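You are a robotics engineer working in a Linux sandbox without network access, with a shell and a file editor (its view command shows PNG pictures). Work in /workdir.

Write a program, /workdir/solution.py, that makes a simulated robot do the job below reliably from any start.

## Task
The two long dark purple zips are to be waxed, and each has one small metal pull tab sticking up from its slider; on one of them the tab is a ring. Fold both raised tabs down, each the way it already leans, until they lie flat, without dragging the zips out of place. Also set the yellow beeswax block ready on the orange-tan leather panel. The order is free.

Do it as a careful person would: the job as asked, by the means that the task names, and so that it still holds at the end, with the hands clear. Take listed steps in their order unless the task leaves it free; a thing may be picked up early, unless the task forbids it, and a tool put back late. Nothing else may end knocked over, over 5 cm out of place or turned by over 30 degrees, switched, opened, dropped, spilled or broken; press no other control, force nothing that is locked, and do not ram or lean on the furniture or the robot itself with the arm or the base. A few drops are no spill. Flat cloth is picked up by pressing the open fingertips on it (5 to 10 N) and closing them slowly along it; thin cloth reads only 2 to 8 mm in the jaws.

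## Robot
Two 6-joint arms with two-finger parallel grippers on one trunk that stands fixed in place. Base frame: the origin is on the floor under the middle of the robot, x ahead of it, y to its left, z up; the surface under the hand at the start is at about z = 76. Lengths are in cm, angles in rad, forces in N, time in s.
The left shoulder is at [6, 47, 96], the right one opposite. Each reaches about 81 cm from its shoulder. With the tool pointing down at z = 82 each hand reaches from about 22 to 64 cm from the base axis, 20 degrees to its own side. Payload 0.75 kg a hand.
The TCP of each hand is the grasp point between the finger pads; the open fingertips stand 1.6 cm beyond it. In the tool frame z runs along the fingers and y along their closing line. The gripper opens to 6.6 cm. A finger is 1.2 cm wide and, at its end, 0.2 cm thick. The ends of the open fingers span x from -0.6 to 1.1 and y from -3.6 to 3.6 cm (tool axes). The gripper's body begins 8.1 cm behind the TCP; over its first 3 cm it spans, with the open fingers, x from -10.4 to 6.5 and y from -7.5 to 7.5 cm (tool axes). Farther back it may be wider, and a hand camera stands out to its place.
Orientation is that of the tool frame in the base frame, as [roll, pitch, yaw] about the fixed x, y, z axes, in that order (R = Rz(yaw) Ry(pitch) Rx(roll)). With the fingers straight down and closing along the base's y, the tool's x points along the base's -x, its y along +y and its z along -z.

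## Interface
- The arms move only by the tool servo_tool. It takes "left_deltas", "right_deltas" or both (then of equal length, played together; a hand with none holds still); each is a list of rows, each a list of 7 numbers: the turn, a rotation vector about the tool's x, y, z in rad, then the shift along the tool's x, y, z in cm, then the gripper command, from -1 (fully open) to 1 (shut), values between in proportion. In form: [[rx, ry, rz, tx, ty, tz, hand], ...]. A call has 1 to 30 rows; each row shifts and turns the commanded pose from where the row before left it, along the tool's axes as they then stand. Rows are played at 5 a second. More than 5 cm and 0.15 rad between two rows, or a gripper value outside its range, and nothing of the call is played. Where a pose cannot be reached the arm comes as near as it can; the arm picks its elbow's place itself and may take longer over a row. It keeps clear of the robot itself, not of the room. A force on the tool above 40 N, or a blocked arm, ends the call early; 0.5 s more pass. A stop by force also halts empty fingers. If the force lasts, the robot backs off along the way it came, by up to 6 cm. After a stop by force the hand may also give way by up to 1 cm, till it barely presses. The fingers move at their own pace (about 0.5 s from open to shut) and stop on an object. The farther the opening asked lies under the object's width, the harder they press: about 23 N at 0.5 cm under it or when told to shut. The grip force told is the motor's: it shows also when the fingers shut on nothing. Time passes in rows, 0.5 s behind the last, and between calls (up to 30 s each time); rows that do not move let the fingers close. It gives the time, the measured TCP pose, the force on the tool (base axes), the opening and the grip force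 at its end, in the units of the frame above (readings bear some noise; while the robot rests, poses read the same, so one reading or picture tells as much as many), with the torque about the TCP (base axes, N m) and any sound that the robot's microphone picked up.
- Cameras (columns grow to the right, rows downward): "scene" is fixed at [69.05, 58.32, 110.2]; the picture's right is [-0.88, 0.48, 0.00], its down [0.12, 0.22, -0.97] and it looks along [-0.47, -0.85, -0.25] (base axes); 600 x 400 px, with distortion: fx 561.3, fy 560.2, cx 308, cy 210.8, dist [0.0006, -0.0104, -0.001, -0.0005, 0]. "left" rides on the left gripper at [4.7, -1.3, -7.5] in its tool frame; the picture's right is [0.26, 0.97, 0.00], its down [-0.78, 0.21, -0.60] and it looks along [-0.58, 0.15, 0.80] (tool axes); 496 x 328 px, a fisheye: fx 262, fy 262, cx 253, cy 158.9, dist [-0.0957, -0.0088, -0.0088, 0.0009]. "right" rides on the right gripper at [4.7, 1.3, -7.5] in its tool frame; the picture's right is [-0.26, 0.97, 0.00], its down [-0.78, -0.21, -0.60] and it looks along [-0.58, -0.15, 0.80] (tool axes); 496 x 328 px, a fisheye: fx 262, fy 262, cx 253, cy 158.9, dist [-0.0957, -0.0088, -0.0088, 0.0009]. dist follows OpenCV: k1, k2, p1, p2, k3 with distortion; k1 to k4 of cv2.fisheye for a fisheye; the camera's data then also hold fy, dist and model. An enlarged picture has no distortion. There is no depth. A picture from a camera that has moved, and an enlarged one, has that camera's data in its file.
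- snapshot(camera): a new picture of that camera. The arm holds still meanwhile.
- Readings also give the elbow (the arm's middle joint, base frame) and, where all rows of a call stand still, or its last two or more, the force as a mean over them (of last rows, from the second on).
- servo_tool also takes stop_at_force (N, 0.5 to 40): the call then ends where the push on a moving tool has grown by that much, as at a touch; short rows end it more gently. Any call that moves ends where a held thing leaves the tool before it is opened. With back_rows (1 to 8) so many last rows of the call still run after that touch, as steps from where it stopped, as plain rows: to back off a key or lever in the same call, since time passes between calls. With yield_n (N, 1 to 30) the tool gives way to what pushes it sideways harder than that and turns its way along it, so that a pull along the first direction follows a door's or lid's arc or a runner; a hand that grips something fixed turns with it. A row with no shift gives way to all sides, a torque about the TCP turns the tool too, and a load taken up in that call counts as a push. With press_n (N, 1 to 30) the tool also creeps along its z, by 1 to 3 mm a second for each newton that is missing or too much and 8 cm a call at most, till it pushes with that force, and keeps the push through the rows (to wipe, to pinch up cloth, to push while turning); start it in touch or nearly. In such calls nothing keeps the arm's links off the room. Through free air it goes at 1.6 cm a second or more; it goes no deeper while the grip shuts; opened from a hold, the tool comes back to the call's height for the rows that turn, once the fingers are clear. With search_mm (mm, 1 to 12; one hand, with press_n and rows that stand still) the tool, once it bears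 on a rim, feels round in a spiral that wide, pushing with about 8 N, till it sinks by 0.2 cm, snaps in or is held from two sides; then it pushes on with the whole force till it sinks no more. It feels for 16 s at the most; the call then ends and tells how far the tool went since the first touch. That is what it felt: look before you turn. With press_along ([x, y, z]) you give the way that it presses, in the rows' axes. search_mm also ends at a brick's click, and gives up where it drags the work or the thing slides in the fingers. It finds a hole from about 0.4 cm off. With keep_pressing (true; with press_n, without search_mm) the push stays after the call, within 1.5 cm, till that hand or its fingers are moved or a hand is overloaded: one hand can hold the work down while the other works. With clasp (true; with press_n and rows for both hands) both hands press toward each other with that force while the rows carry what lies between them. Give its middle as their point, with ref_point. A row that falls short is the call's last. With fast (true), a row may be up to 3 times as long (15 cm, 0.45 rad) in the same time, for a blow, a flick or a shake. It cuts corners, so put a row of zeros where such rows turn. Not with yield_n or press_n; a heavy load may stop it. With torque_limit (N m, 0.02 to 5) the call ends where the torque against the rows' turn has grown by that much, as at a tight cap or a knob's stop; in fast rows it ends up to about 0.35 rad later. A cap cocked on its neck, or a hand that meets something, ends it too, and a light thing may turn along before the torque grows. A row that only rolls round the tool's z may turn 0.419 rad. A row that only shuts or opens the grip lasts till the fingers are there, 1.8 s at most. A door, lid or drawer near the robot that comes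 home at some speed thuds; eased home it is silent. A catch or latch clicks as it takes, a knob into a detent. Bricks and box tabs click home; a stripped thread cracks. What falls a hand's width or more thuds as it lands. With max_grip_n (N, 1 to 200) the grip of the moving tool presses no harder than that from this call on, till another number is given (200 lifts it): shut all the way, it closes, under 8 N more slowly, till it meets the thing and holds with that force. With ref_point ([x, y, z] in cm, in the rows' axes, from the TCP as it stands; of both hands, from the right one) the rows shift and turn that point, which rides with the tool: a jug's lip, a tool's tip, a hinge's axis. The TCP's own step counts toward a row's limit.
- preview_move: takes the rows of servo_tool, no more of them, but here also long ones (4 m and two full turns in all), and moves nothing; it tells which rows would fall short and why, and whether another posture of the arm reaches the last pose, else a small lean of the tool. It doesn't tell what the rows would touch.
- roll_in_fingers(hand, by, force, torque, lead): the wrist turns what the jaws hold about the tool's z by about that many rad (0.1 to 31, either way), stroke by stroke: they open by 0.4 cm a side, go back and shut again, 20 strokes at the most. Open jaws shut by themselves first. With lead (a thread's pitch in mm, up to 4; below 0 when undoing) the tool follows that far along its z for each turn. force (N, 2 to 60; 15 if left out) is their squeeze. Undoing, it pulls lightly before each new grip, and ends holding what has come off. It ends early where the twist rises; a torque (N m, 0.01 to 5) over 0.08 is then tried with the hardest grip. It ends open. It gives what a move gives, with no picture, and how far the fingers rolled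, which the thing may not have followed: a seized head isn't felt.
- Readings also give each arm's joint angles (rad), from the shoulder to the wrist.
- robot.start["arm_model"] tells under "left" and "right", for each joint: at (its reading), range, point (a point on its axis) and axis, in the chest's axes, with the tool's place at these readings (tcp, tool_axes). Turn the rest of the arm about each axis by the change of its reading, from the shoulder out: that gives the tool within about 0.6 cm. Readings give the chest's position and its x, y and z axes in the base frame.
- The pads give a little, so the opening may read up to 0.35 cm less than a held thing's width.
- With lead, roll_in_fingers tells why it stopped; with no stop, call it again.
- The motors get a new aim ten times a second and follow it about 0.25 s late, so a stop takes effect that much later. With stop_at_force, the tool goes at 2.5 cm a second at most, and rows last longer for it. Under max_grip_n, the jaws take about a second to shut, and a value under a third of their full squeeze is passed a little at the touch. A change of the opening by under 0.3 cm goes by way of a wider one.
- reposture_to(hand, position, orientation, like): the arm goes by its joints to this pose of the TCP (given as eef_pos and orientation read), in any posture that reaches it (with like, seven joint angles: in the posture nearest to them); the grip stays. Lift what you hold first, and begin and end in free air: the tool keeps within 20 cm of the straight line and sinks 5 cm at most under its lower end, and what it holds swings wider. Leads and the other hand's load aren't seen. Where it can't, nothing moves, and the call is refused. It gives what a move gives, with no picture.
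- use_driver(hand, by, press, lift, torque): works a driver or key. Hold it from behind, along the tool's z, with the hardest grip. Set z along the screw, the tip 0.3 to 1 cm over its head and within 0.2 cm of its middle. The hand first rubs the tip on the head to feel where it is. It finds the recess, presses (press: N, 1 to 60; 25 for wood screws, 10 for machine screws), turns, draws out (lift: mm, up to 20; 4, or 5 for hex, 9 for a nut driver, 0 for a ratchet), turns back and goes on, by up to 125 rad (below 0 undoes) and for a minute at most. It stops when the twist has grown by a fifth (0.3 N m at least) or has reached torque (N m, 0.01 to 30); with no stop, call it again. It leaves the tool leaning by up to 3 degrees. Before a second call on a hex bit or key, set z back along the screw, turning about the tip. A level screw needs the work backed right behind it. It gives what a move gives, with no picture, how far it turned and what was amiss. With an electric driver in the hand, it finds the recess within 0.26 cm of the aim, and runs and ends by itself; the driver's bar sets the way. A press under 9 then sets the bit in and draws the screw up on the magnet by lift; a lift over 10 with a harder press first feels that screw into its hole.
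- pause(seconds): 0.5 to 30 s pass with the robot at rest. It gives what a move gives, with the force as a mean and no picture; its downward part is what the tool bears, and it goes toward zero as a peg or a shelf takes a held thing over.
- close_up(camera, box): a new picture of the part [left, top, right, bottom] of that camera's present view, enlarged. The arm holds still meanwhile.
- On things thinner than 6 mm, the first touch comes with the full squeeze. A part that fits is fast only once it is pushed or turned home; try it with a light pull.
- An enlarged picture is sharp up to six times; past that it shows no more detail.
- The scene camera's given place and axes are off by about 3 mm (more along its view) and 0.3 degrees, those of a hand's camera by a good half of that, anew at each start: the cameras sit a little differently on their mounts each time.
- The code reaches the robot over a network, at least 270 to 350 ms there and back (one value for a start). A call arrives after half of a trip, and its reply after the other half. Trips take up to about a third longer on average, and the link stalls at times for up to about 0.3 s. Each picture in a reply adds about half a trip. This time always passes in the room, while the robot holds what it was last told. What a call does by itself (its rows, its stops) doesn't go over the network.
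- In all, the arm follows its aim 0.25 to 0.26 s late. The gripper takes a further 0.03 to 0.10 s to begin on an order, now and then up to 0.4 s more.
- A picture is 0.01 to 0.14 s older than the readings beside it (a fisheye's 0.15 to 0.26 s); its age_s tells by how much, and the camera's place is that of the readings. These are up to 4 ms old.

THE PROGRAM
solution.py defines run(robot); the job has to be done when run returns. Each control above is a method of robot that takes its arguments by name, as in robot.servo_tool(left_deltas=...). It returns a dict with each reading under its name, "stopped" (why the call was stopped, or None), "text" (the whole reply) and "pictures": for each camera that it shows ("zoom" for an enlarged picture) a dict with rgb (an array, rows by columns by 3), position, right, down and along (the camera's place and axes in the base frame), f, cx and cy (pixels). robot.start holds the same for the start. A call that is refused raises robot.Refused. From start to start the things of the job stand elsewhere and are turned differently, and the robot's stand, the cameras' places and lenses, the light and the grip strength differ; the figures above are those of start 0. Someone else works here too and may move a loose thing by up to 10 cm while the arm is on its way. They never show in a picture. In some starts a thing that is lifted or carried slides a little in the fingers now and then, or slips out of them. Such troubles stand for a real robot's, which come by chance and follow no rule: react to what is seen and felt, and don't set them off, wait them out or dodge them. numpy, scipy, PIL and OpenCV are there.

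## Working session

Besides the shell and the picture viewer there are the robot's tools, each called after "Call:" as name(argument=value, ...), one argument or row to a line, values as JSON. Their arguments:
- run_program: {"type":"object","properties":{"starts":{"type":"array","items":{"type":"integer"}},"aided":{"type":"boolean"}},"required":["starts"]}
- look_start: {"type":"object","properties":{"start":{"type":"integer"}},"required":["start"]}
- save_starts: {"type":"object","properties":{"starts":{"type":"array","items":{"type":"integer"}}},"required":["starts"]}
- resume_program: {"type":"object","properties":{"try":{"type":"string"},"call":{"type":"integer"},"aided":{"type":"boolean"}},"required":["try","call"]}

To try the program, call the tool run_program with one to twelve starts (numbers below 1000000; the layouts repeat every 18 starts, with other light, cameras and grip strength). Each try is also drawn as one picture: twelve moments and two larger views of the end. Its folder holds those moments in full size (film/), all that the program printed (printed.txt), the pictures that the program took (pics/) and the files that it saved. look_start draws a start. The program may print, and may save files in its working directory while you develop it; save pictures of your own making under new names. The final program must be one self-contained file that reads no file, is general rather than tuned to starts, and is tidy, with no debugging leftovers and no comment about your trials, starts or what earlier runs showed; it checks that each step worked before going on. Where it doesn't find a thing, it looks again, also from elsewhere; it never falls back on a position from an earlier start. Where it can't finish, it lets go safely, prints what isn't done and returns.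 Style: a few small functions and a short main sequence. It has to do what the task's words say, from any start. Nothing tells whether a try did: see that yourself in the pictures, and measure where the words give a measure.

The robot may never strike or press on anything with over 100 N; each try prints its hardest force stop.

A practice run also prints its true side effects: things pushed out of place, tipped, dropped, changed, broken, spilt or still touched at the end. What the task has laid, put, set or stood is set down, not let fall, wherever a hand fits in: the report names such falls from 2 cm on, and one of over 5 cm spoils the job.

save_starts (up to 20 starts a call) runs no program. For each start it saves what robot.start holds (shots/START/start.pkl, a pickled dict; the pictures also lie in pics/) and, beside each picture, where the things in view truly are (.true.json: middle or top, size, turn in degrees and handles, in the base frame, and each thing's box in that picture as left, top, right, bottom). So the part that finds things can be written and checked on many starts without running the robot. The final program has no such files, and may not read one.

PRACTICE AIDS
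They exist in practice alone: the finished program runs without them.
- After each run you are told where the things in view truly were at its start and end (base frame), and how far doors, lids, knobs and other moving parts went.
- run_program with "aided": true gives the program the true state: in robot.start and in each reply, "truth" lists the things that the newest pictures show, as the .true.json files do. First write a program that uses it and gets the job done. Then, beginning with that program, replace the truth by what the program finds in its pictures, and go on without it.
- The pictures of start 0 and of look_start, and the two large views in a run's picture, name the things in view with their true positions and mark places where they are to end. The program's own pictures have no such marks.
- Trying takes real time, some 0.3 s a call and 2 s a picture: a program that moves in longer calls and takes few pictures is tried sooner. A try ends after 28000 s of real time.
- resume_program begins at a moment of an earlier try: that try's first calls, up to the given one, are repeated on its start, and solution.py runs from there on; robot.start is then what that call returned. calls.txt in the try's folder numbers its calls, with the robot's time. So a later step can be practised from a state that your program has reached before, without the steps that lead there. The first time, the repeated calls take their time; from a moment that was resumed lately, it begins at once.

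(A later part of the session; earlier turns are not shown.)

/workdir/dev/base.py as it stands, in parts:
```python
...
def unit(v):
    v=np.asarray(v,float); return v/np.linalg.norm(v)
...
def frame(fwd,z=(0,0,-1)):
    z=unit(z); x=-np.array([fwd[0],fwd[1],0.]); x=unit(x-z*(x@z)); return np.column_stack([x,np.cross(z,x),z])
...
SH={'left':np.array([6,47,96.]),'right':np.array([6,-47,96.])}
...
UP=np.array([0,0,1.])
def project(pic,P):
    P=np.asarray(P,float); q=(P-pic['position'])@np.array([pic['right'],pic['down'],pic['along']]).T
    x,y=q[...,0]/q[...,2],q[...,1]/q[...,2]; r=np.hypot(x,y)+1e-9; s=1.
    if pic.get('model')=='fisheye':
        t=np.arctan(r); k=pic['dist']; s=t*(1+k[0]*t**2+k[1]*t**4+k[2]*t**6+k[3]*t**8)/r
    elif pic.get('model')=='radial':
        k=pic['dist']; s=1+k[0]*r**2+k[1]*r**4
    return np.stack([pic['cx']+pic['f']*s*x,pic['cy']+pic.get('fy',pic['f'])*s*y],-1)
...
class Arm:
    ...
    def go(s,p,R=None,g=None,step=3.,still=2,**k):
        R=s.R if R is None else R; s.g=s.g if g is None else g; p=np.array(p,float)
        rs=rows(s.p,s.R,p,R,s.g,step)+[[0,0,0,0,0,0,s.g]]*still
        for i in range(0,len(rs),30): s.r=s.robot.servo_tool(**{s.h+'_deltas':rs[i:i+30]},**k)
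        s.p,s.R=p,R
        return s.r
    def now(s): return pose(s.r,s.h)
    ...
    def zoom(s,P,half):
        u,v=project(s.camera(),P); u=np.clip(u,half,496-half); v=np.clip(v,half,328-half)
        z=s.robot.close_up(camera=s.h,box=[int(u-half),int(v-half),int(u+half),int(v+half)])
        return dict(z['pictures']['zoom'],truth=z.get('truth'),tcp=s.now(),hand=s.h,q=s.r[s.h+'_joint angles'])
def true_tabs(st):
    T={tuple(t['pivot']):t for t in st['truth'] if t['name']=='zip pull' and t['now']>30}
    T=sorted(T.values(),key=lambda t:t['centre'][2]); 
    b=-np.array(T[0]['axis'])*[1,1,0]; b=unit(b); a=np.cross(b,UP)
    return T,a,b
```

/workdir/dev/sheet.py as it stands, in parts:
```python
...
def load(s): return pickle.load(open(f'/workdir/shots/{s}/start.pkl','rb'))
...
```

Call:
run_program(
  starts=[1,8],
  aided=true,
)

```text
start 1: the program ran to its end; ended at 49 s after 25 calls; force stops 0; side effects: none; picture: runs/003_start1/film.png
truly, at the start (base frame, cm): zip pull middle [58.5, 6.4, 77.2], turned to 60.0 degrees (shut 0.0, open 165.0); zip pull middle [58.9, 13.7, 77.3], turned to 60.0 degrees (shut 0.0, open 165.0); beeswax block middle [46.6, 3.3, 77.0], turned -42.0 degrees; stiff leather panel middle [55.8, -8.8, 76.1], turned -36.0 degrees; stiff leather panel middle [38.5, -12.4, 76.1], turned -139.0 degrees; felt dauber middle [37.1, -25.1, 78.7], turned -135.0 degrees; zip pull middle [58.8, 16.6, 76.5], turned to -0.0 degrees (shut 0.0, open 165.0); zip tape middle [58.4, 11.0, 76.4], turned to 0.0 degrees (shut 0.0, open 100.0); zip slider middle [59.3, 13.2, 76.2], slid to -0.0 (shut 0.0, open 36.4); stiff leather panel middle [49.9, -23.7, 76.1], turned -130.0 degrees; zip tape middle [57.8, 7.1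, 76.2], turned to 0.0 degrees (shut 0.0, open 100.0); zip slider middle [58.1, 6.9, 76.2], slid to 0.0 (shut 0.0, open 31.2); zip tape middle [60.5, 12.4, 76.3], turned to -0.0 degrees (shut 0.0, open 100.0); zip tape middle [61.1, 14.0, 76.1], turned to -0.0 degrees (shut 0.0, open 100.0); zip pull middle [62.8, 19.7, 76.7], turned to -0.0 degrees (shut 0.0, open 165.0); zip tape middle [63.1, 14.5, 76.3], turned to 0.4 degrees (shut 0.0, open 100.0)
truly, at the end (base frame, cm): zip pull middle [58.5, 6.4, 77.2], turned to 60.0 degrees (shut 0.0, open 165.0); zip pull middle [58.9, 13.7, 77.3], turned to 59.9 degrees (shut 0.0, open 165.0); beeswax block middle [46.6, 3.3, 77.0], turned -42.0 degrees; stiff leather panel middle [55.8, -8.8, 76.1], turned -36.0 degrees; felt dauber middle [37.1, -25.1, 78.7], turned -135.0 degrees; nail brush middle [46.3, -34.3, 77.7], turned -45.0 degrees; stiff leather panel middle [38.5, -12.4, 76.1], turned -139.0 degrees; stiff leather panel middle [49.9, -23.7, 76.1], turned -130.0 degrees; empty bobbin middle [60.1, -31.8, 76.6], turned -55.0 degrees
truly, parts that move: zip pull turns from 0 (shut) to 165 (open) degrees: 60 at the start, 60 to 60 on the way, 60 at the end; zip pull turns from 0 (shut) to 165 (open) degrees: 60 at the start, 59.9 to 60 on the way, 59.9 at the end; zip pull turns from 0 (shut) to 165 (open) degrees: -0 at the start, -0 to -0 on the way, -0 at the end; zip tape turns from 0 (shut) to 100 (open) degrees: 0 at the start, 0 to 0 on the way, 0 at the end; zip slider slides from 0 (shut) to 364 (open) mm: -0 at the start, -0 to -0 on the way, 0 at the end; zip tape turns from 0 (shut) to 100 (open) degrees: 0 at the start, 0 to 0 on the way, 0 at the end; zip slider slides from 0 (shut) to 312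 (open) mm: 0 at the start, 0 to 0 on the way, 0 at the end; zip tape turns from 0 (shut) to 100 (open) degrees: -0 at the start, -0 to -0 on the way, -0 at the end
[58.7  10.05 76.5 ] [ 0.7  -0.72  0.  ] [ 0.72  0.7  -0.  ]
1 left 0 tilt 28.0 [58.87  6.99 85.94] [0.12 0.13 0.22] None [0.632, 0.92, 0.0, 0.843, 0.056, 0.89, 1.379]
1 left -35 tilt 0.0 [46.35  9.37 82.  ] [ 0.12  0.29 -1.37] None [0.745, 0.89, 0.0, 1.007, 0.0, 1.264, 0.909]
1 left 0 tilt 23.0 [50.93  0.05 82.88] [-0.    0.31  0.28] None [0.792, 0.953, 0.0, 0.85, 0.045, 0.948, 1.541]
1 left 35 tilt 59.00000000000001 [60.74 -7.88 83.3 ] [-1.18  1.   -0.08] None [0.771, 1.232, 0.0, 0.525, 0.161, 0.44, 1.963]
-1 left 0 tilt 46.0 [66.    8.08 87.71] [-0.15  0.46 -4.82] None [0.586, 1.028, 0.0, 0.852, -0.12, 0.503, -1.778]
-1 left -35 tilt 59.00000000000001 [78.15  7.23 83.  ] [-8.97  1.09 -2.33] None [0.569, 1.218, 0.0, 0.572, -0.14, 0.538, -1.974]
-1 left 0 tilt 59.00000000000001 [74.77 15.24 84.97] [-10.03   1.02  -4.56] None [0.513, 0.883, 0.0, 1.239, -0.393, 0.276, -1.187]
-1 left 35 tilt 21.0 [64.68 21.02 83.22] [-11.29  -1.45  -1.6 ] None [0.457, 0.742, 0.0, 1.279, 0.22, 0.981, -1.169]

start 8: the program ran to its end; ended at 48 s after 25 calls; force stops 0; side effects: none; picture: runs/003_start8/film.png
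truly, at the start (base frame, cm): zip pull middle [36.9, 0.9, 77.2], turned to 60.0 degrees (shut 0.0, open 165.0); zip pull middle [32.0, 6.3, 77.3], turned to 60.0 degrees (shut 0.0, open 165.0); beeswax block middle [39.4, -14.4, 77.0], turned -148.0 degrees; stiff leather panel middle [48.6, -15.1, 76.1], turned 158.0 degrees; sewing needle middle [39.6, 23.9, 78.7], turned 56.0 degrees; sewing needle middle [39.4, 23.4, 78.1], turned 56.0 degrees; sewing needle middle [38.9, 22.9, 77.9], turned 57.0 degrees; sewing needle middle [39.5, 24.2, 78.0], turned 56.0 degrees; sewing needle middle [39.0, 23.8, 77.4], turned 57.0 degrees; printed needle cork middle [34.5, 23.9, 77.5], turned 64.0 degrees; sewing needle middle [39.4, 25.2, 77.7], turned 57.0 degrees; zip tape middle [38.8, 17.5, 76.1], turned to -0.4 degrees (shut 0.0, open 100.0); zip tape middle [36.2, 21.0, 76.1], turned to -0.0 degrees (shut 0.0, open 100.0); zip tape middle [39.2, 15.5, 76.1], turned to -0.0 degrees (shut 0.0, open 100.0); zip tape middle [33.1, 17.7, 76.1], turned to 0.3 degrees (shut 0.0, open 100.0); zip pull middle [31.2, 17.9, 76.5], turned to -0.0 degrees (shut 0.0, open 165.0)
truly, at the end (base frame, cm): zip pull middle [36.9, 0.9, 77.2], turned to 60.0 degrees (shut 0.0, open 165.0); zip pull middle [32.0, 6.3, 77.3], turned to 60.0 degrees (shut 0.0, open 165.0); beeswax block middle [39.9, -6.3, 77.0], turned -135.0 degrees; stiff leather panel middle [48.6, -15.1, 76.1], turned 158.0 degrees; thread cone middle [35.3, 42.3, 80.8], turned 105.0 degrees; linen thread roll middle [35.4, 34.5, 77.9], turned -92.0 degrees; linen thread roll middle [35.3, 28.8, 77.7], turned -102.0 degrees; thread cone middle [43.0, 42.0, 80.8], turned -93.0 degrees; printed needle cork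 middle [34.5, 23.9, 77.5], turned 64.0 degrees; thread end middle [33.5, 27.3, 76.0]; clear cone sleeve middle [43.0, 42.0, 80.1], turned -93.0 degrees; sewing needle middle [39.6, 23.9, 78.7], turned 56.0 degrees; sewing needle middle [39.4, 25.2, 77.7], turned 57.0 degrees; sewing needle middle [39.5, 24.2, 78.0], turned 56.0 degrees; sewing needle middle [39.4, 23.4, 78.1], turned 56.0 degrees; plain needle cork middle [41.7, 30.0, 77.4], turned 52.0 degrees
truly, parts that move: zip pull turns from 0 (shut) to 165 (open) degrees: 60 at the start, 60 to 60 on the way, 60 at the end; zip pull turns from 0 (shut) to 165 (open) degrees: 60 at the start, 60 to 60 on the way, 60 at the end; zip tape turns from 0 (shut) to 100 (open) degrees: -0.4 at the start, -0.4 to -0.4 on the way, -0.4 at the end; zip tape turns from 0 (shut) to 100 (open) degrees: -0 at the start, -0 to -0 on the way, -0 at the end; zip tape turns from 0 (shut) to 100 (open) degrees: -0 at the start, -0 to -0 on the way, -0 at the end; zip tape turns from 0 (shut) to 100 (open) degrees: 0.3 at the start, 0.3 to 0.3 on the way, 0.3 at the end; zip pull turns from 0 (shut) to 165 (open) degrees: -0 at the start, -0 to -0 on the way, -0 at the end; zip slider slides from 0 (shut) to 312 (open) mm: 0 at the start, 0 to 0 on the way, 0 at the end
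[34.4  3.6 76.5] [ 1.   -0.01  0.  ] [ 0.01  1.   -0.  ]
1 right 0 tilt 0.0 [35.68  1.29 85.5 ] [-0.02 -0.26 -0.16] None [1.019, 0.881, 0.0, 0.86, -0.003, 1.401, -0.527]
1 right -35 tilt 0.0 [28.3  -7.16 82.  ] [ 0.04 -0.56 -1.13] None [1.056, 0.564, 0.0, 1.621, -0.007, 0.976, 0.122]
1 right 0 tilt 0.0 [35.58 -8.71 82.  ] [-0.21 -0.35  0.33] None [0.915, 0.604, 0.0, 1.489, -0.007, 1.045, -0.634]
1 right 35 tilt 0.0 [42.43 -5.81 82.  ] [-0.16 -0.4   0.26] None [0.845, 0.827, 0.0, 1.072, -0.002, 1.239, -1.316]
-1 left 0 tilt 0.0 [35.72  5.89 85.5 ] [ 0.23 -0.17  0.7 ] None [0.944, 0.637, 0.0, 1.286, -0.003, 1.206, -0.635]
-1 left -35 tilt 0.0 [42.61 12.85 82.  ] [ 0.11 -0.29  0.73] None [0.752, 0.665, 0.0, 1.363, 0.002, 1.103, -1.442]
-1 left 0 tilt 0.0 [35.82 15.89 82.  ] [-0.12  0.25 -0.96] None [0.806, 0.501, 0.0, 1.733, -0.005, 0.93, -0.777]
-1 left 35 tilt 0.0 [28.52 14.48 82.  ] [-0.1   0.28 -0.78] None [0.967, 0.408, 0.0, 1.892, -0.01, 0.866, 0.0]
```

```bash
cd /workdir; cat > dev/show.py <<'E'
import cv2,numpy as np
def grid(ims,n,path='/workdir/dev/v.png',size=None):
    ims=[np.clip(i,0,255).astype(np.uint8) for i in ims]
    ims=[cv2.cvtColor(i,cv2.COLOR_GRAY2RGB) if i.ndim==2 else i for i in ims]
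    if size: ims=[cv2.resize(i,(size,int(size*i.shape[0]/i.shape[1])),interpolation=cv2.INTER_AREA) for i in ims]
    H=max(i.shape[0] for i in ims); W=max(i.shape[1] for i in ims)
    ims=[cv2.copyMakeBorder(np.ascontiguousarray(i),0,H-i.shape[0]+2,0,W-i.shape[1]+2,0) for i in ims]
    while len(ims)%n: ims.append(np.zeros_like(ims[0]))
    cv2.imwrite(path,np.vstack([np.hstack(ims[i:i+n]) for i in range(0,len(ims),n)])[...,::-1])
E
python3 - <<'E'
import sys; sys.path.insert(0,'dev')
from base import *; from show import grid
ims=[]
for s,sides in (('003_start8',(1,-1)),('003_start1',(1,))):
    L=pickle.load(open(f'runs/{s}/log.pkl','rb'))
    for side in sides:
        for v in L[side]:
            im=v['rgb'].copy()
            for t in L['T']:
                u=project(v,t['centre']); cv2.circle(im,(int(u[0]),int(u[1])),3,(0,255,0),-1)
            for t in v['truth']:
                if t['name']=='zip pull' and t['now']>30 and 'box' in t: cv2.rectangle(im,t['box'][:2],t['box'][2:],(0,255,255),1)
            ims.append(im)
grid(ims,4,size=440)
print([ (t['name'],t.get('box')) for t in v['truth']])
E
```

```text
[('zip pull', None), ('zip pull', None), ('beeswax block', None), ('stiff leather panel', None), ('zip tape', None), ('two-way coil zip', None), ('zip tape', None), ('fine metal zip', None), ('zip tape', None), ('zip pull', None), ('zip slider', None), ('zip pull', None), ('zip tape', None), ('zip tape', None), ('zip slider', None), ('zip tape', None)]
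```

View /workdir/dev/v.png

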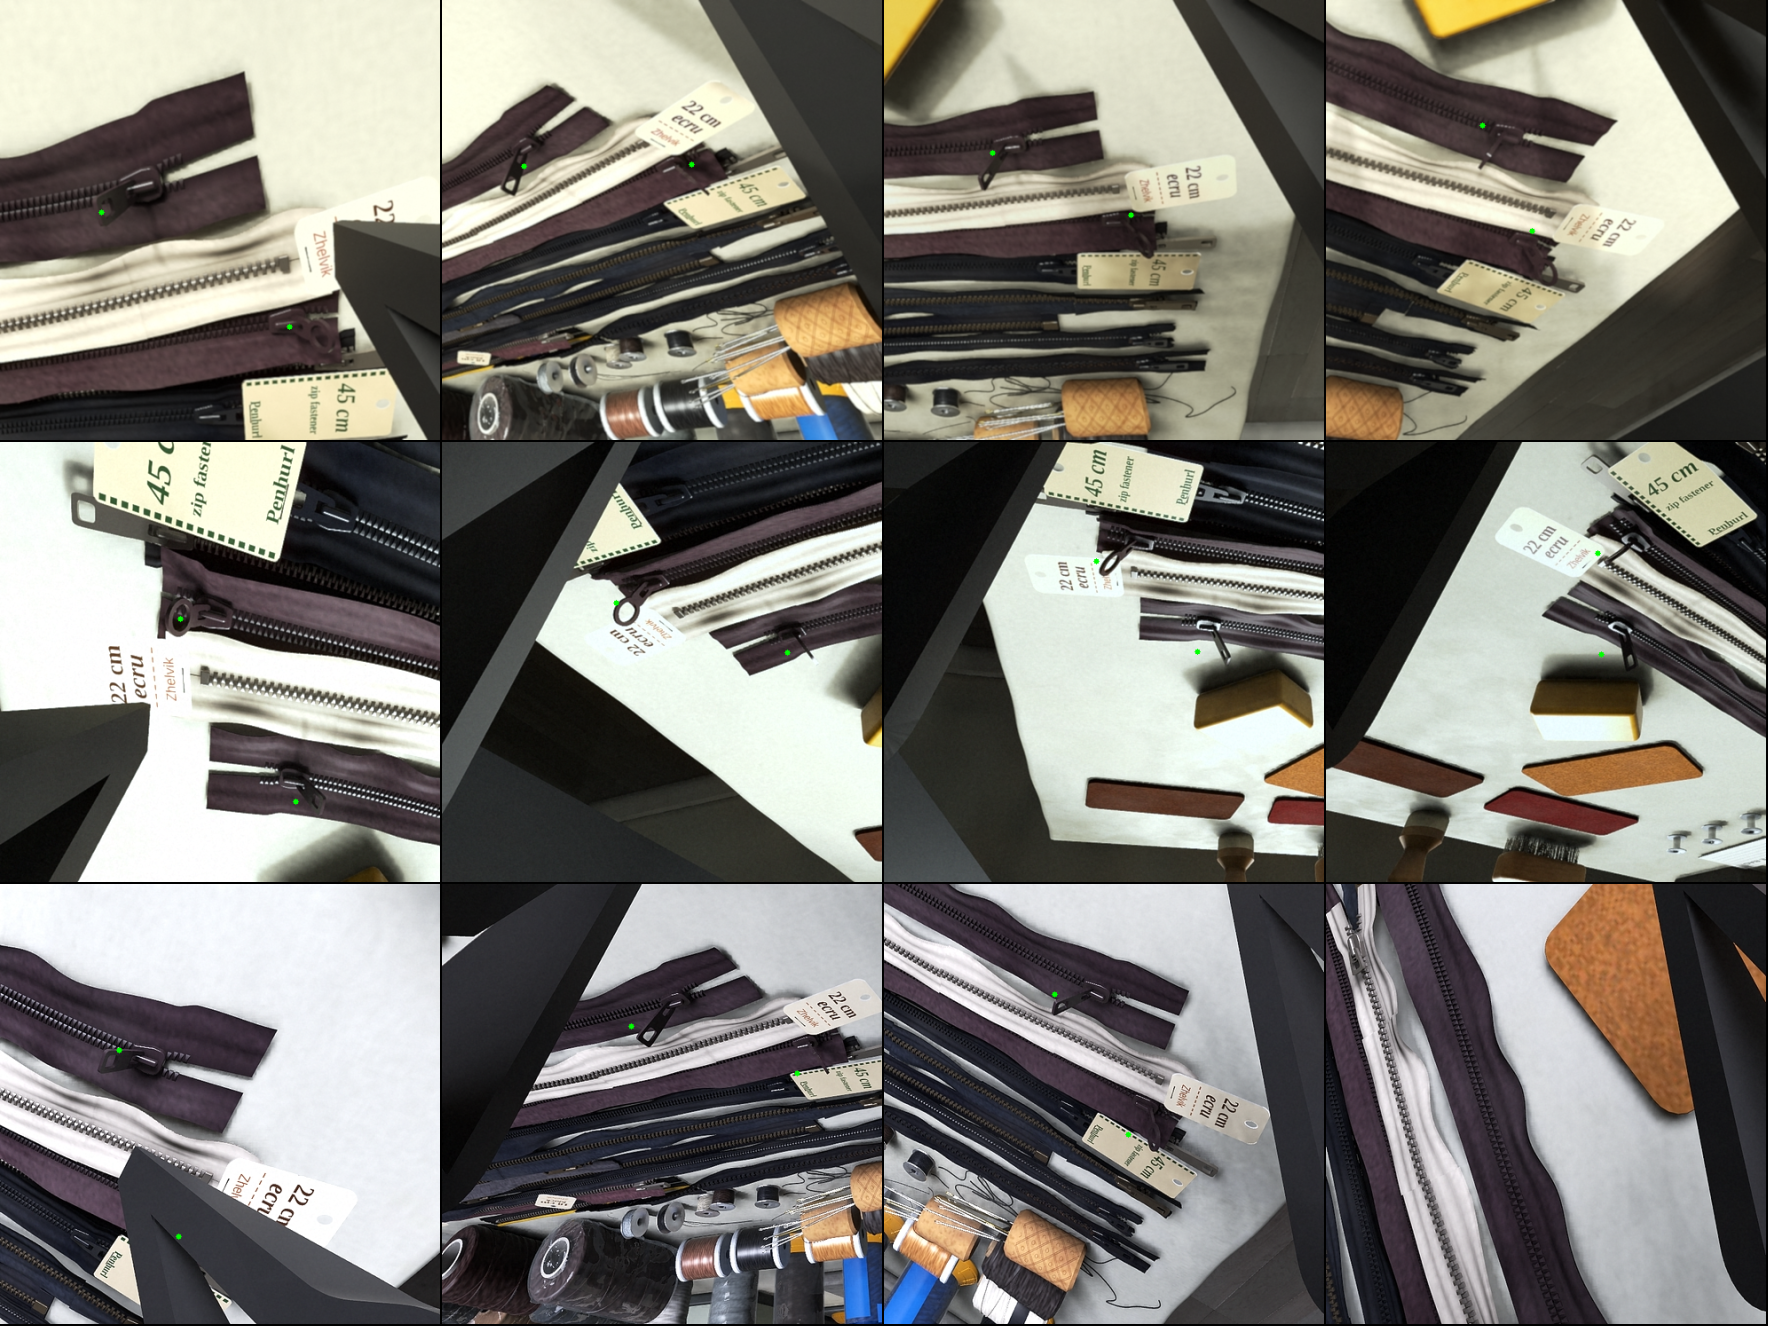

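```bash
cd /workdir; cat >> dev/base.py <<'E'
def tool_axis(h,p,lim=58.):
    out=unit((p-SH[h])*[1,1,0])
    for a in np.radians(np.arange(0,45,1.)):
        z=out*np.sin(a)-UP*np.cos(a)
        if np.linalg.norm(p-20*z-SH[h])<lim: return z
def facing(z,d):
    x=-unit(d-z*(d@z)); return np.column_stack([x,np.cross(z,x),z])
E
cat dev/base.py > solution.py; cat >> solution.py <<'E'
def run(robot):
    st=robot.start
    T,a,b=true_tabs(st)
    c=np.mean([t['pivot'] for t in T],0)
    arms={h:Arm(robot,h) for h in SH}
    park={'left':[28,34,104],'right':[28,-34,104]}
    for h in arms: arms[h].go(park[h],frame([1,0]))
    log={'T':T,'a':a,'b':b,'scene':robot.snapshot(camera='scene')['pictures']['scene']}
    u,v=project(st['pictures']['scene'],c)
    log['scenezoom']=robot.close_up(camera='scene',box=[int(u-100),int(min(v,300)-100),int(u+100),int(min(v,300)+100)])['pictures']['zoom']
    h='left'; A=arms[h]; views=[]
    spots=[]
    for az in np.radians(np.arange(-40,66,5)):
        p=c+13*(b*np.cos(az)-a*np.sin(az)); p[2]=82.5
        if p[0]>25 and np.linalg.norm((p-SH[h])[:2])<69: spots.append(p)
    spots=[spots[i] for i in np.linspace(0,len(spots)-1,4).round().astype(int)]
    top=c+b*2; top[2]=87
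    A.go([*spots[0][:2],95],facing(tool_axis(h,spots[0]),c-spots[0]))
    for p in spots:
        A.go(p,facing(tool_axis(h,p),c-p)); views.append(A.zoom(c,75)); views[-1]['cmd']=p
    A.go(top,facing(tool_axis(h,top),-b)); views.append(A.zoom(c,100)); views[-1]['cmd']=top
    for t in T:
        p=np.array(t['pivot'])+[0,0,5.5]
        A.go(p,facing(tool_axis(h,p),-b)); views.append(A.zoom(np.array(t['pivot']),110)); views[-1]['cmd']=p
    log['open']=robot.snapshot(camera=h)['pictures'][h]
    A.go(p,g=1,still=4); log['shut']=A.zoom(A.now()[0]+1.6*A.now()[1][:,2],60)
    log['views']=views
    print(max(np.linalg.norm(v['tcp'][0]-v['cmd']) for v in views))
    pickle.dump(log,open('log.pkl','wb'))
E
```

```text
(no output)
```

Call:
run_program(
  starts=[2,5,13,16,17,7],
  aided=true,
)

```text
start 2: the program ran to its end; ended at 34 s after 22 calls; force stops 0; side effects: none; picture: runs/004_start2/film.png
truly, at the start (base frame, cm): zip pull middle [58.5, 6.4, 77.2], turned to 60.0 degrees (shut 0.0, open 165.0); zip pull middle [58.9, 13.7, 77.3], turned to 60.0 degrees (shut 0.0, open 165.0); beeswax block middle [43.4, 0.6, 77.0], turned 106.0 degrees; stiff leather panel middle [54.4, -8.4, 76.1], turned -60.0 degrees; stiff leather panel middle [38.5, -12.4, 76.1], turned -139.0 degrees; felt dauber middle [37.1, -25.1, 78.7], turned -135.0 degrees; stiff leather panel middle [49.9, -23.7, 76.1], turned -130.0 degrees; nail brush middle [46.3, -34.3, 77.7], turned -45.0 degrees; zip tape middle [57.8, 7.1, 76.2], turned to 0.0 degrees (shut 0.0, open 100.0); zip slider middle [58.1, 6.9, 76.2], slid to 0.0 (shut 0.0, open 31.2); zip tape middle [61.9, 2.6, 76.1], turned to 0.0 degrees (shut 0.0, open 100.0); zip tape middle [58.4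, 11.0, 76.4], turned to 0.0 degrees (shut 0.0, open 100.0); zip tape middle [65.6, -2.1, 76.2], turned to -0.0 degrees (shut 0.0, open 100.0); zip tape middle [63.2, 6.0, 76.3], turned to -0.0 degrees (shut 0.0, open 100.0); zip pull middle [58.8, 16.6, 76.5], turned to -0.0 degrees (shut 0.0, open 165.0); empty bobbin middle [60.1, -31.8, 76.6], turned -55.0 degrees
truly, at the end (base frame, cm): zip pull middle [58.5, 6.4, 77.2], turned to 60.0 degrees (shut 0.0, open 165.0); zip pull middle [58.9, 13.7, 77.3], turned to 60.0 degrees (shut 0.0, open 165.0); beeswax block middle [43.4, 0.6, 77.0], turned 106.0 degrees; stiff leather panel middle [54.4, -8.4, 76.1], turned -60.0 degrees; zip slider middle [59.3, 13.2, 76.2], slid to -0.0 (shut 0.0, open 36.4); zip tape middle [60.5, 12.4, 76.3], turned to -0.0 degrees (shut 0.0, open 100.0); zip tape middle [58.4, 11.0, 76.4], turned to 0.0 degrees (shut 0.0, open 100.0); zip slider middle [59.8, 15.5, 76.2], slid to 0.0 (shut 0.0, open 40.3); zip tape middle [61.1, 14.0, 76.1], turned to -0.0 degrees (shut 0.0, open 100.0); zip pull middle [58.8, 16.6, 76.5], turned to -0.0 degrees (shut 0.0, open 165.0); zip tape middle [63.1, 14.5, 76.3], turned to 0.4 degrees (shut 0.0, open 100.0); zip pull middle [63.5, 14.0, 76.5], turned to -0.0 degrees (shut 0.0, open 165.0); zip slider middle [64.0, 13.3, 76.2], slid to 0.0 (shut 0.0, open 38.2); zip tape middle [57.8, 7.1, 76.2], turned to 0.0 degrees (shut 0.0, open 100.0); zip slider middle [58.1, 6.9, 76.2], slid to 0.0 (shut 0.0, open 31.2); zip tape middle [64.8, 9.8, 76.1], turned to 0.1 degrees (shut 0.0, open 100.0)
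truly, parts that move: zip pull turns from 0 (shut) to 165 (open) degrees: 60 at the start, 60 to 60 on the way, 60 at the end; zip pull turns from 0 (shut) to 165 (open) degrees: 60 at the start, 60 to 60 on the way, 60 at the end; zip tape turns from 0 (shut) to 100 (open) degrees: 0 at the start, 0 to 0 on the way, 0 at the end; zip slider slides from 0 (shut) to 312 (open) mm: 0 at the start, 0 to 0 on the way, 0 at the end; zip tape turns from 0 (shut) to 100 (open) degrees: 0 at the start, 0 to 0 on the way, 0 at the end; zip tape turns from 0 (shut) to 100 (open) degrees: 0 at the start, 0 to 0 on the way, 0 at the end; zip tape turns from 0 (shut) to 100 (open) degrees: -0 at the start, -0 to -0 on the way, -0 at the end; zip tape turns from 0 (shut) to 100 (open) degrees: -0 at the start, -0 to -0 on the way, -0 at the end
2.047007269458454

start 5: the program ran to its end; ended at 33 s after 22 calls; force stops 0; side effects: none; picture: runs/004_start5/film.png
truly, at the start (base frame, cm): zip pull middle [36.9, -4.1, 77.2], turned to 60.0 degrees (shut 0.0, open 165.0); zip pull middle [32.0, 1.3, 77.3], turned to 60.0 degrees (shut 0.0, open 165.0); beeswax block middle [36.7, -17.4, 77.0], turned -36.0 degrees; stiff leather panel middle [52.8, -16.6, 76.1], turned 152.0 degrees; zip pull middle [30.5, 8.3, 76.7], turned to -0.0 degrees (shut 0.0, open 165.0); zip tape middle [32.1, 8.3, 76.4], turned to 0.9 degrees (shut 0.0, open 100.0); zip slider middle [31.8, 8.2, 76.4], slid to 0.0 (shut 0.0, open 31.7); zip pull middle [35.0, 4.8, 76.5], turned to -0.0 degrees (shut 0.0, open 165.0); zip tape middle [34.4, 4.8, 76.3], turned to 0.4 degrees (shut 0.0, open 100.0); zip tape middle [38.0, 7.6, 76.2], turned to -0.4 degrees (shut 0.0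, open 100.0); zip slider middle [35.9, 4.7, 76.2], slid to 0.0 (shut 0.0, open 38.2); zip pull middle [31.2, 12.9, 76.5], turned to -0.0 degrees (shut 0.0, open 165.0); zip tape middle [33.1, 12.7, 76.1], turned to 0.3 degrees (shut 0.0, open 100.0); zip slider middle [32.0, 12.8, 76.2], slid to 0.0 (shut 0.0, open 44.4); zip tape middle [33.3, 3.1, 76.1], turned to -0.0 degrees (shut 0.0, open 100.0); zip pull middle [29.8, 3.3, 76.5], turned to -0.0 degrees (shut 0.0, open 165.0)
truly, at the end (base frame, cm): zip pull middle [36.9, -4.1, 77.2], turned to 60.0 degrees (shut 0.0, open 165.0); zip pull middle [32.0, 1.3, 77.3], turned to 60.0 degrees (shut 0.0, open 165.0); beeswax block middle [36.7, -17.4, 77.0], turned -36.0 degrees; stiff leather panel middle [52.8, -16.6, 76.1], turned 152.0 degrees; zip slider middle [32.6, 1.3, 76.2], slid to -0.0 (shut 0.0, open 36.4); zip tape middle [34.0, 1.5, 76.3], turned to -0.0 degrees (shut 0.0, open 100.0); zip tape middle [33.6, -0.9, 76.4], turned to 0.0 degrees (shut 0.0, open 100.0); zip slider middle [31.3, 3.2, 76.2], slid to 0.0 (shut 0.0, open 40.3); zip tape middle [33.3, 3.1, 76.1], turned to -0.0 degrees (shut 0.0, open 100.0); zip pull middle [29.8, 3.3, 76.5], turned to -0.0 degrees (shut 0.0, open 165.0); zip tape middle [34.4, 4.8, 76.3], turned to 0.4 degrees (shut 0.0, open 100.0); zip pull middle [35.0, 4.8, 76.5], turned to -0.0 degrees (shut 0.0, open 165.0); zip slider middle [35.9, 4.7, 76.2], slid to 0.0 (shut 0.0, open 38.2); zip tape middle [35.9, -4.1, 76.2], turned to 0.0 degrees (shut 0.0, open 100.0); zip slider middle [36.2, -4.1, 76.2], slid to 0.0 (shut 0.0, open 31.2); zip tape middle [39.0, 2.7, 76.1], turned to 0.1 degrees (shut 0.0, open 100.0)
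truly, parts that move: zip pull turns from 0 (shut) to 165 (open) degrees: 60 at the start, 60 to 60 on the way, 60 at the end; zip pull turns from 0 (shut) to 165 (open) degrees: 60 at the start, 60 to 60 on the way, 60 at the end; zip pull turns from 0 (shut) to 165 (open) degrees: -0 at the start, -0 to -0 on the way, -0 at the end; zip tape turns from 0 (shut) to 100 (open) degrees: 0.9 at the start, 0.9 to 0.9 on the way, 0.9 at the end; zip slider slides from 0 (shut) to 317 (open) mm: 0 at the start, 0 to 0 on the way, 0 at the end; zip pull turns from 0 (shut) to 165 (open) degrees: -0 at the start, -0 to -0 on the way, -0 at the end; zip tape turns from 0 (shut) to 100 (open) degrees: 0.4 at the start, 0.4 to 0.4 on the way, 0.4 at the end; zip tape turns from 0 (shut) to 100 (open) degrees: -0.4 at the start, -0.4 to -0.4 on the way, -0.4 at the end
1.4659467930317231

start 13: the program ran to its end; ended at 34 s after 22 calls; force stops 0; side effects: none; picture: runs/004_start13/film.png
truly, at the start (base frame, cm): zip pull middle [36.9, -9.1, 77.2], turned to 60.0 degrees (shut 0.0, open 165.0); zip pull middle [32.0, -3.7, 77.3], turned to 60.0 degrees (shut 0.0, open 165.0); beeswax block middle [31.6, -20.4, 77.0], turned -164.0 degrees; stiff leather panel middle [46.8, -20.4, 76.1], turned -124.0 degrees; open-end jacket zip middle [44.1, 2.1, 76.3], turned -90.0 degrees; zip tape middle [39.2, 5.5, 76.1], turned to -0.0 degrees (shut 0.0, open 100.0); zip tape middle [38.0, 2.6, 76.2], turned to -0.4 degrees (shut 0.0, open 100.0); zip tape middle [45.2, 5.3, 76.1], turned to -0.0 degrees (shut 0.0, open 100.0); zip tape middle [44.5, 7.3, 76.2], turned to 0.6 degrees (shut 0.0, open 100.0); zip tape middle [40.9, -1.0, 76.2],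 turned to -0.5 degrees (shut 0.0, open 100.0); sewing needle middle [39.6, 13.9, 78.7], turned 56.0 degrees; zip tape middle [38.8, 7.5, 76.1], turned to -0.4 degrees (shut 0.0, open 100.0); sewing needle middle [39.4, 13.4, 78.1], turned 56.0 degrees; sewing needle middle [38.9, 12.9, 77.9], turned 57.0 degrees; zip tape middle [46.4, -1.4, 76.2], turned to 0.0 degrees (shut 0.0, open 100.0); zip tape middle [39.0, -2.3, 76.1], turned to 0.1 degrees (shut 0.0, open 100.0)
truly, at the end (base frame, cm): zip pull middle [36.9, -9.1, 77.2], turned to 60.0 degrees (shut 0.0, open 165.0); zip pull middle [32.0, -3.7, 77.3], turned to 60.0 degrees (shut 0.0, open 165.0); beeswax block middle [31.6, -20.4, 77.0], turned -164.0 degrees; stiff leather panel middle [46.8, -20.4, 76.1], turned -124.0 degrees; zip slider middle [32.6, -3.7, 76.2], slid to -0.0 (shut 0.0, open 36.4); zip tape middle [34.0, -3.5, 76.3], turned to -0.0 degrees (shut 0.0, open 100.0); zip tape middle [33.3, -1.9, 76.1], turned to -0.0 degrees (shut 0.0, open 100.0); zip slider middle [31.3, -1.8, 76.2], slid to 0.0 (shut 0.0, open 40.3); zip tape middle [34.4, -0.2, 76.3], turned to 0.4 degrees (shut 0.0, open 100.0); zip pull middle [35.0, -0.2, 76.5], turned to -0.0 degrees (shut 0.0, open 165.0); zip pull middle [29.8, -1.7, 76.5], turned to -0.0 degrees (shut 0.0, open 165.0); zip tape middle [33.6, -5.9, 76.4], turned to 0.0 degrees (shut 0.0, open 100.0); zip slider middle [35.9, -0.3, 76.2], slid to 0.0 (shut 0.0, open 38.2); zip slider middle [31.8, 3.2, 76.4], slid to 0.0 (shut 0.0, open 31.7); zip tape middle [32.1, 3.3, 76.4], turned to 0.9 degrees (shut 0.0, open 100.0); zip pull middle [30.5, 3.3, 76.7], turned to -0.0 degrees (shut 0.0, open 165.0)
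truly, parts that move: zip pull turns from 0 (shut) to 165 (open) degrees: 60 at the start, 60 to 60 on the way, 60 at the end; zip pull turns from 0 (shut) to 165 (open) degrees: 60 at the start, 60 to 60 on the way, 60 at the end; zip tape turns from 0 (shut) to 100 (open) degrees: -0 at the start, -0 to -0 on the way, -0 at the end; zip tape turns from 0 (shut) to 100 (open) degrees: -0.4 at the start, -0.4 to -0.4 on the way, -0.4 at the end; zip tape turns from 0 (shut) to 100 (open) degrees: -0 at the start, -0 to -0 on the way, -0 at the end; zip tape turns from 0 (shut) to 100 (open) degrees: 0.6 at the start, 0.6 to 0.6 on the way, 0.6 at the end; zip tape turns from 0 (shut) to 100 (open) degrees: -0.5 at the start, -0.5 to -0.5 on the way, -0.5 at the end; zip tape turns from 0 (shut) to 100 (open) degrees: -0.4 at the start, -0.4 to -0.4 on the way, -0.4 at the end
1.5461241864740358

start 16: the program ran to its end; ended at 34 s after 22 calls; force stops 0; side effects: none; picture: runs/004_start16/film.png
truly, at the start (base frame, cm): zip pull middle [58.5, 6.4, 77.2], turned to 60.0 degrees (shut 0.0, open 165.0); zip pull middle [58.9, 13.7, 77.3], turned to 60.0 degrees (shut 0.0, open 165.0); beeswax block middle [43.2, -2.2, 77.0], turned -80.0 degrees; stiff leather panel middle [58.7, -19.5, 76.1], turned 48.0 degrees; stiff leather panel middle [38.5, -12.4, 76.1], turned -139.0 degrees; felt dauber middle [37.1, -25.1, 78.7], turned -135.0 degrees; stiff leather panel middle [49.9, -23.7, 76.1], turned -130.0 degrees; nail brush middle [46.3, -34.3, 77.7], turned -45.0 degrees; zip tape middle [58.4, 11.0, 76.4], turned to 0.0 degrees (shut 0.0, open 100.0); zip pull middle [58.8, 16.6, 76.5], turned to -0.0 degrees (shut 0.0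, open 165.0); zip tape middle [57.8, 7.1, 76.2], turned to 0.0 degrees (shut 0.0, open 100.0); zip slider middle [58.1, 6.9, 76.2], slid to 0.0 (shut 0.0, open 31.2); zip slider middle [59.3, 13.2, 76.2], slid to -0.0 (shut 0.0, open 36.4); zip tape middle [60.5, 12.4, 76.3], turned to -0.0 degrees (shut 0.0, open 100.0); zip tape middle [61.1, 14.0, 76.1], turned to -0.0 degrees (shut 0.0, open 100.0); zip pull middle [62.8, 19.7, 76.7], turned to -0.0 degrees (shut 0.0, open 165.0)
truly, at the end (base frame, cm): zip pull middle [58.5, 6.4, 77.2], turned to 60.0 degrees (shut 0.0, open 165.0); zip pull middle [58.9, 13.7, 77.3], turned to 60.0 degrees (shut 0.0, open 165.0); beeswax block middle [43.2, -2.2, 77.0], turned -80.0 degrees; stiff leather panel middle [58.7, -19.5, 76.1], turned 48.0 degrees; zip slider middle [59.3, 13.2, 76.2], slid to -0.0 (shut 0.0, open 36.4); zip tape middle [60.5, 12.4, 76.3], turned to -0.0 degrees (shut 0.0, open 100.0); zip tape middle [58.4, 11.0, 76.4], turned to 0.0 degrees (shut 0.0, open 100.0); zip slider middle [59.8, 15.5, 76.2], slid to 0.0 (shut 0.0, open 40.3); zip tape middle [61.1, 14.0, 76.1], turned to -0.0 degrees (shut 0.0, open 100.0); zip pull middle [58.8, 16.6, 76.5], turned to -0.0 degrees (shut 0.0, open 165.0); zip tape middle [63.1, 14.5, 76.3], turned to 0.4 degrees (shut 0.0, open 100.0); zip pull middle [63.5, 14.0, 76.5], turned to -0.0 degrees (shut 0.0, open 165.0); zip slider middle [64.0, 13.3, 76.2], slid to 0.0 (shut 0.0, open 38.2); zip tape middle [57.8, 7.1, 76.2], turned to 0.0 degrees (shut 0.0, open 100.0); zip slider middle [58.1, 6.9, 76.2], slid to 0.0 (shut 0.0, open 31.2); zip slider middle [63.6, 18.7, 76.4], slid to 0.0 (shut 0.0, open 31.7)
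truly, parts that move: zip pull turns from 0 (shut) to 165 (open) degrees: 60 at the start, 60 to 60 on the way, 60 at the end; zip pull turns from 0 (shut) to 165 (open) degrees: 60 at the start, 60 to 60 on the way, 60 at the end; zip tape turns from 0 (shut) to 100 (open) degrees: 0 at the start, 0 to 0 on the way, 0 at the end; zip pull turns from 0 (shut) to 165 (open) degrees: -0 at the start, -0 to -0 on the way, -0 at the end; zip tape turns from 0 (shut) to 100 (open) degrees: 0 at the start, 0 to 0 on the way, 0 at the end; zip slider slides from 0 (shut) to 312 (open) mm: 0 at the start, 0 to 0 on the way, 0 at the end; zip slider slides from 0 (shut) to 364 (open) mm: -0 at the start, -0 to -0 on the way, -0 at the end; zip tape turns from 0 (shut) to 100 (open) degrees: -0 at the start, -0 to -0 on the way, -0 at the end
2.2934077511569013

start 17: the program ran to its end; ended at 35 s after 22 calls; force stops 0; side effects: none; picture: runs/004_start17/film.png
truly, at the start (base frame, cm): zip pull middle [41.9, -4.1, 77.2], turned to 60.0 degrees (shut 0.0, open 165.0); zip pull middle [37.0, 1.3, 77.3], turned to 60.0 degrees (shut 0.0, open 165.0); beeswax block middle [35.4, -14.2, 77.0], turned 28.0 degrees; stiff leather panel middle [50.2, -15.4, 76.1], turned -65.0 degrees; zip pull middle [35.5, 8.3, 76.7], turned to -0.0 degrees (shut 0.0, open 165.0); zip pull middle [35.5, 16.0, 76.5], turned to -0.0 degrees (shut 0.0, open 165.0); printed needle cork middle [39.5, 18.9, 77.5], turned 64.0 degrees; zip tape middle [35.9, 16.1, 76.2], turned to 0.0 degrees (shut 0.0, open 100.0); zip slider middle [36.7, 16.0, 76.2], slid to 0.0 (shut 0.0, open 27.0); zip slider middle [36.8, 8.2, 76.4], slid to 0.0 (shut 0.0, open 31.7);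 zip tape middle [37.1, 8.3, 76.4], turned to 0.9 degrees (shut 0.0, open 100.0); zip tape middle [38.1, 12.7, 76.1], turned to 0.3 degrees (shut 0.0, open 100.0); sewing needle middle [44.6, 18.9, 78.7], turned 56.0 degrees; sewing needle middle [44.2, 19.8, 78.5], turned 57.0 degrees; zip tape middle [41.2, 16.0, 76.1], turned to -0.0 degrees (shut 0.0, open 100.0); zip pull middle [34.8, 3.3, 76.5], turned to -0.0 degrees (shut 0.0, open 165.0)
truly, at the end (base frame, cm): zip pull middle [41.9, -4.1, 77.2], turned to 60.0 degrees (shut 0.0, open 165.0); zip pull middle [37.0, 1.3, 77.3], turned to 60.0 degrees (shut 0.0, open 165.0); beeswax block middle [35.4, -14.2, 77.0], turned 28.0 degrees; stiff leather panel middle [50.2, -15.4, 76.1], turned -65.0 degrees; zip slider middle [37.6, 1.3, 76.2], slid to -0.0 (shut 0.0, open 36.4); zip tape middle [39.0, 1.5, 76.3], turned to -0.0 degrees (shut 0.0, open 100.0); zip slider middle [36.3, 3.2, 76.2], slid to 0.0 (shut 0.0, open 40.3); zip tape middle [38.3, 3.1, 76.1], turned to -0.0 degrees (shut 0.0, open 100.0); zip tape middle [38.6, -0.9, 76.4], turned to 0.0 degrees (shut 0.0, open 100.0); zip pull middle [34.8, 3.3, 76.5], turned to -0.0 degrees (shut 0.0, open 165.0); zip tape middle [39.4, 4.8, 76.3], turned to 0.4 degrees (shut 0.0, open 100.0); zip pull middle [40.0, 4.8, 76.5], turned to -0.0 degrees (shut 0.0, open 165.0); zip slider middle [40.9, 4.7, 76.2], slid to 0.0 (shut 0.0, open 38.2); zip tape middle [40.9, -4.2, 76.2], turned to 0.0 degrees (shut 0.0, open 100.0); zip slider middle [36.8, 8.2, 76.4], slid to 0.0 (shut 0.0, open 31.7); zip slider middle [41.2, -4.1, 76.2], slid to 0.0 (shut 0.0, open 31.2)
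truly, parts that move: zip pull turns from 0 (shut) to 165 (open) degrees: 60 at the start, 60 to 60 on the way, 60 at the end; zip pull turns from 0 (shut) to 165 (open) degrees: 60 at the start, 60 to 60 on the way, 60 at the end; zip pull turns from 0 (shut) to 165 (open) degrees: -0 at the start, -0 to -0 on the way, -0 at the end; zip pull turns from 0 (shut) to 165 (open) degrees: -0 at the start, -0 to -0 on the way, -0 at the end; zip tape turns from 0 (shut) to 100 (open) degrees: 0 at the start, 0 to 0 on the way, 0 at the end; zip slider slides from 0 (shut) to 270 (open) mm: 0 at the start, 0 to 0 on the way, 0 at the end; zip slider slides from 0 (shut) to 317 (open) mm: 0 at the start, 0 to 0 on the way, 0 at the end; zip tape turns from 0 (shut) to 100 (open) degrees: 0.9 at the start, 0.9 to 0.9 on the way, 0.9 at the end
1.8610480918020305

start 7: the program ran to its end; ended at 35 s after 22 calls; force stops 0; side effects: none; picture: runs/004_start7/film.png
truly, at the start (base frame, cm): zip pull middle [58.5, 6.4, 77.2], turned to 60.0 degrees (shut 0.0, open 165.0); zip pull middle [58.9, 13.7, 77.3], turned to 60.0 degrees (shut 0.0, open 165.0); beeswax block middle [45.8, -4.3, 77.0], turned 62.0 degrees; stiff leather panel middle [55.9, -11.0, 76.1], turned -79.0 degrees; felt dauber middle [37.1, -25.1, 78.7], turned -135.0 degrees; stiff leather panel middle [38.5, -12.4, 76.1], turned -139.0 degrees; zip tape middle [58.4, 11.0, 76.4], turned to 0.0 degrees (shut 0.0, open 100.0); zip tape middle [57.8, 7.1, 76.2], turned to 0.0 degrees (shut 0.0, open 100.0); zip slider middle [58.1, 6.9, 76.2], slid to 0.0 (shut 0.0, open 31.2); zip tape middle [60.5, 12.4, 76.3], turned to -0.0 degrees (shut 0.0, open 100.0); zip tape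 middle [61.1, 14.0, 76.1], turned to -0.0 degrees (shut 0.0, open 100.0); zip pull middle [62.8, 19.7, 76.7], turned to -0.0 degrees (shut 0.0, open 165.0); zip tape middle [63.1, 14.5, 76.3], turned to 0.4 degrees (shut 0.0, open 100.0); zip tape middle [63.9, 18.5, 76.4], turned to 0.9 degrees (shut 0.0, open 100.0); stiff leather panel middle [49.9, -23.7, 76.1], turned -130.0 degrees; zip tape middle [63.2, 6.0, 76.3], turned to -0.0 degrees (shut 0.0, open 100.0)
truly, at the end (base frame, cm): zip pull middle [58.5, 6.4, 77.2], turned to 60.0 degrees (shut 0.0, open 165.0); zip pull middle [58.9, 13.7, 77.3], turned to 60.0 degrees (shut 0.0, open 165.0); beeswax block middle [45.8, -4.3, 77.0], turned 62.0 degrees; stiff leather panel middle [55.9, -11.0, 76.1], turned -79.0 degrees; zip slider middle [59.3, 13.2, 76.2], slid to -0.0 (shut 0.0, open 36.4); zip tape middle [60.5, 12.4, 76.3], turned to -0.0 degrees (shut 0.0, open 100.0); zip tape middle [58.4, 11.0, 76.4], turned to 0.0 degrees (shut 0.0, open 100.0); zip slider middle [59.8, 15.5, 76.2], slid to 0.0 (shut 0.0, open 40.3); zip tape middle [61.1, 14.0, 76.1], turned to -0.0 degrees (shut 0.0, open 100.0); zip pull middle [58.8, 16.6, 76.5], turned to -0.0 degrees (shut 0.0, open 165.0); zip tape middle [63.1, 14.5, 76.3], turned to 0.4 degrees (shut 0.0, open 100.0); zip pull middle [63.5, 14.0, 76.5], turned to -0.0 degrees (shut 0.0, open 165.0); zip slider middle [64.0, 13.3, 76.2], slid to 0.0 (shut 0.0, open 38.2); zip tape middle [57.8, 7.1, 76.2], turned to 0.0 degrees (shut 0.0, open 100.0); zip slider middle [58.1, 6.9, 76.2], slid to 0.0 (shut 0.0, open 31.2); zip slider middle [63.6, 18.7, 76.4], slid to 0.0 (shut 0.0, open 31.7)
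truly, parts that move: zip pull turns from 0 (shut) to 165 (open) degrees: 60 at the start, 60 to 60 on the way, 60 at the end; zip pull turns from 0 (shut) to 165 (open) degrees: 60 at the start, 60 to 60 on the way, 60 at the end; zip tape turns from 0 (shut) to 100 (open) degrees: 0 at the start, 0 to 0 on the way, 0 at the end; zip tape turns from 0 (shut) to 100 (open) degrees: 0 at the start, 0 to 0 on the way, 0 at the end; zip slider slides from 0 (shut) to 312 (open) mm: 0 at the start, 0 to 0 on the way, 0 at the end; zip tape turns from 0 (shut) to 100 (open) degrees: -0 at the start, -0 to -0 on the way, -0 at the end; zip tape turns from 0 (shut) to 100 (open) degrees: -0 at the start, -0 to -0 on the way, -0 at the end; zip pull turns from 0 (shut) to 165 (open) degrees: -0 at the start, -0 to -0 on the way, -0 at the end
2.3403379353191824
```

```bash
cd /workdir; python3 - <<'E'
import sys; sys.path.insert(0,'dev')
from base import *; from show import grid
ims=[]
for s in (2,5,13,16,17,7):
    L=pickle.load(open(f'runs/004_start{s}/log.pkl','rb'))
    for v in L['views']: ims.append(v['rgb'])
grid(ims,7,size=270)
E
```

```text
(no output)
```

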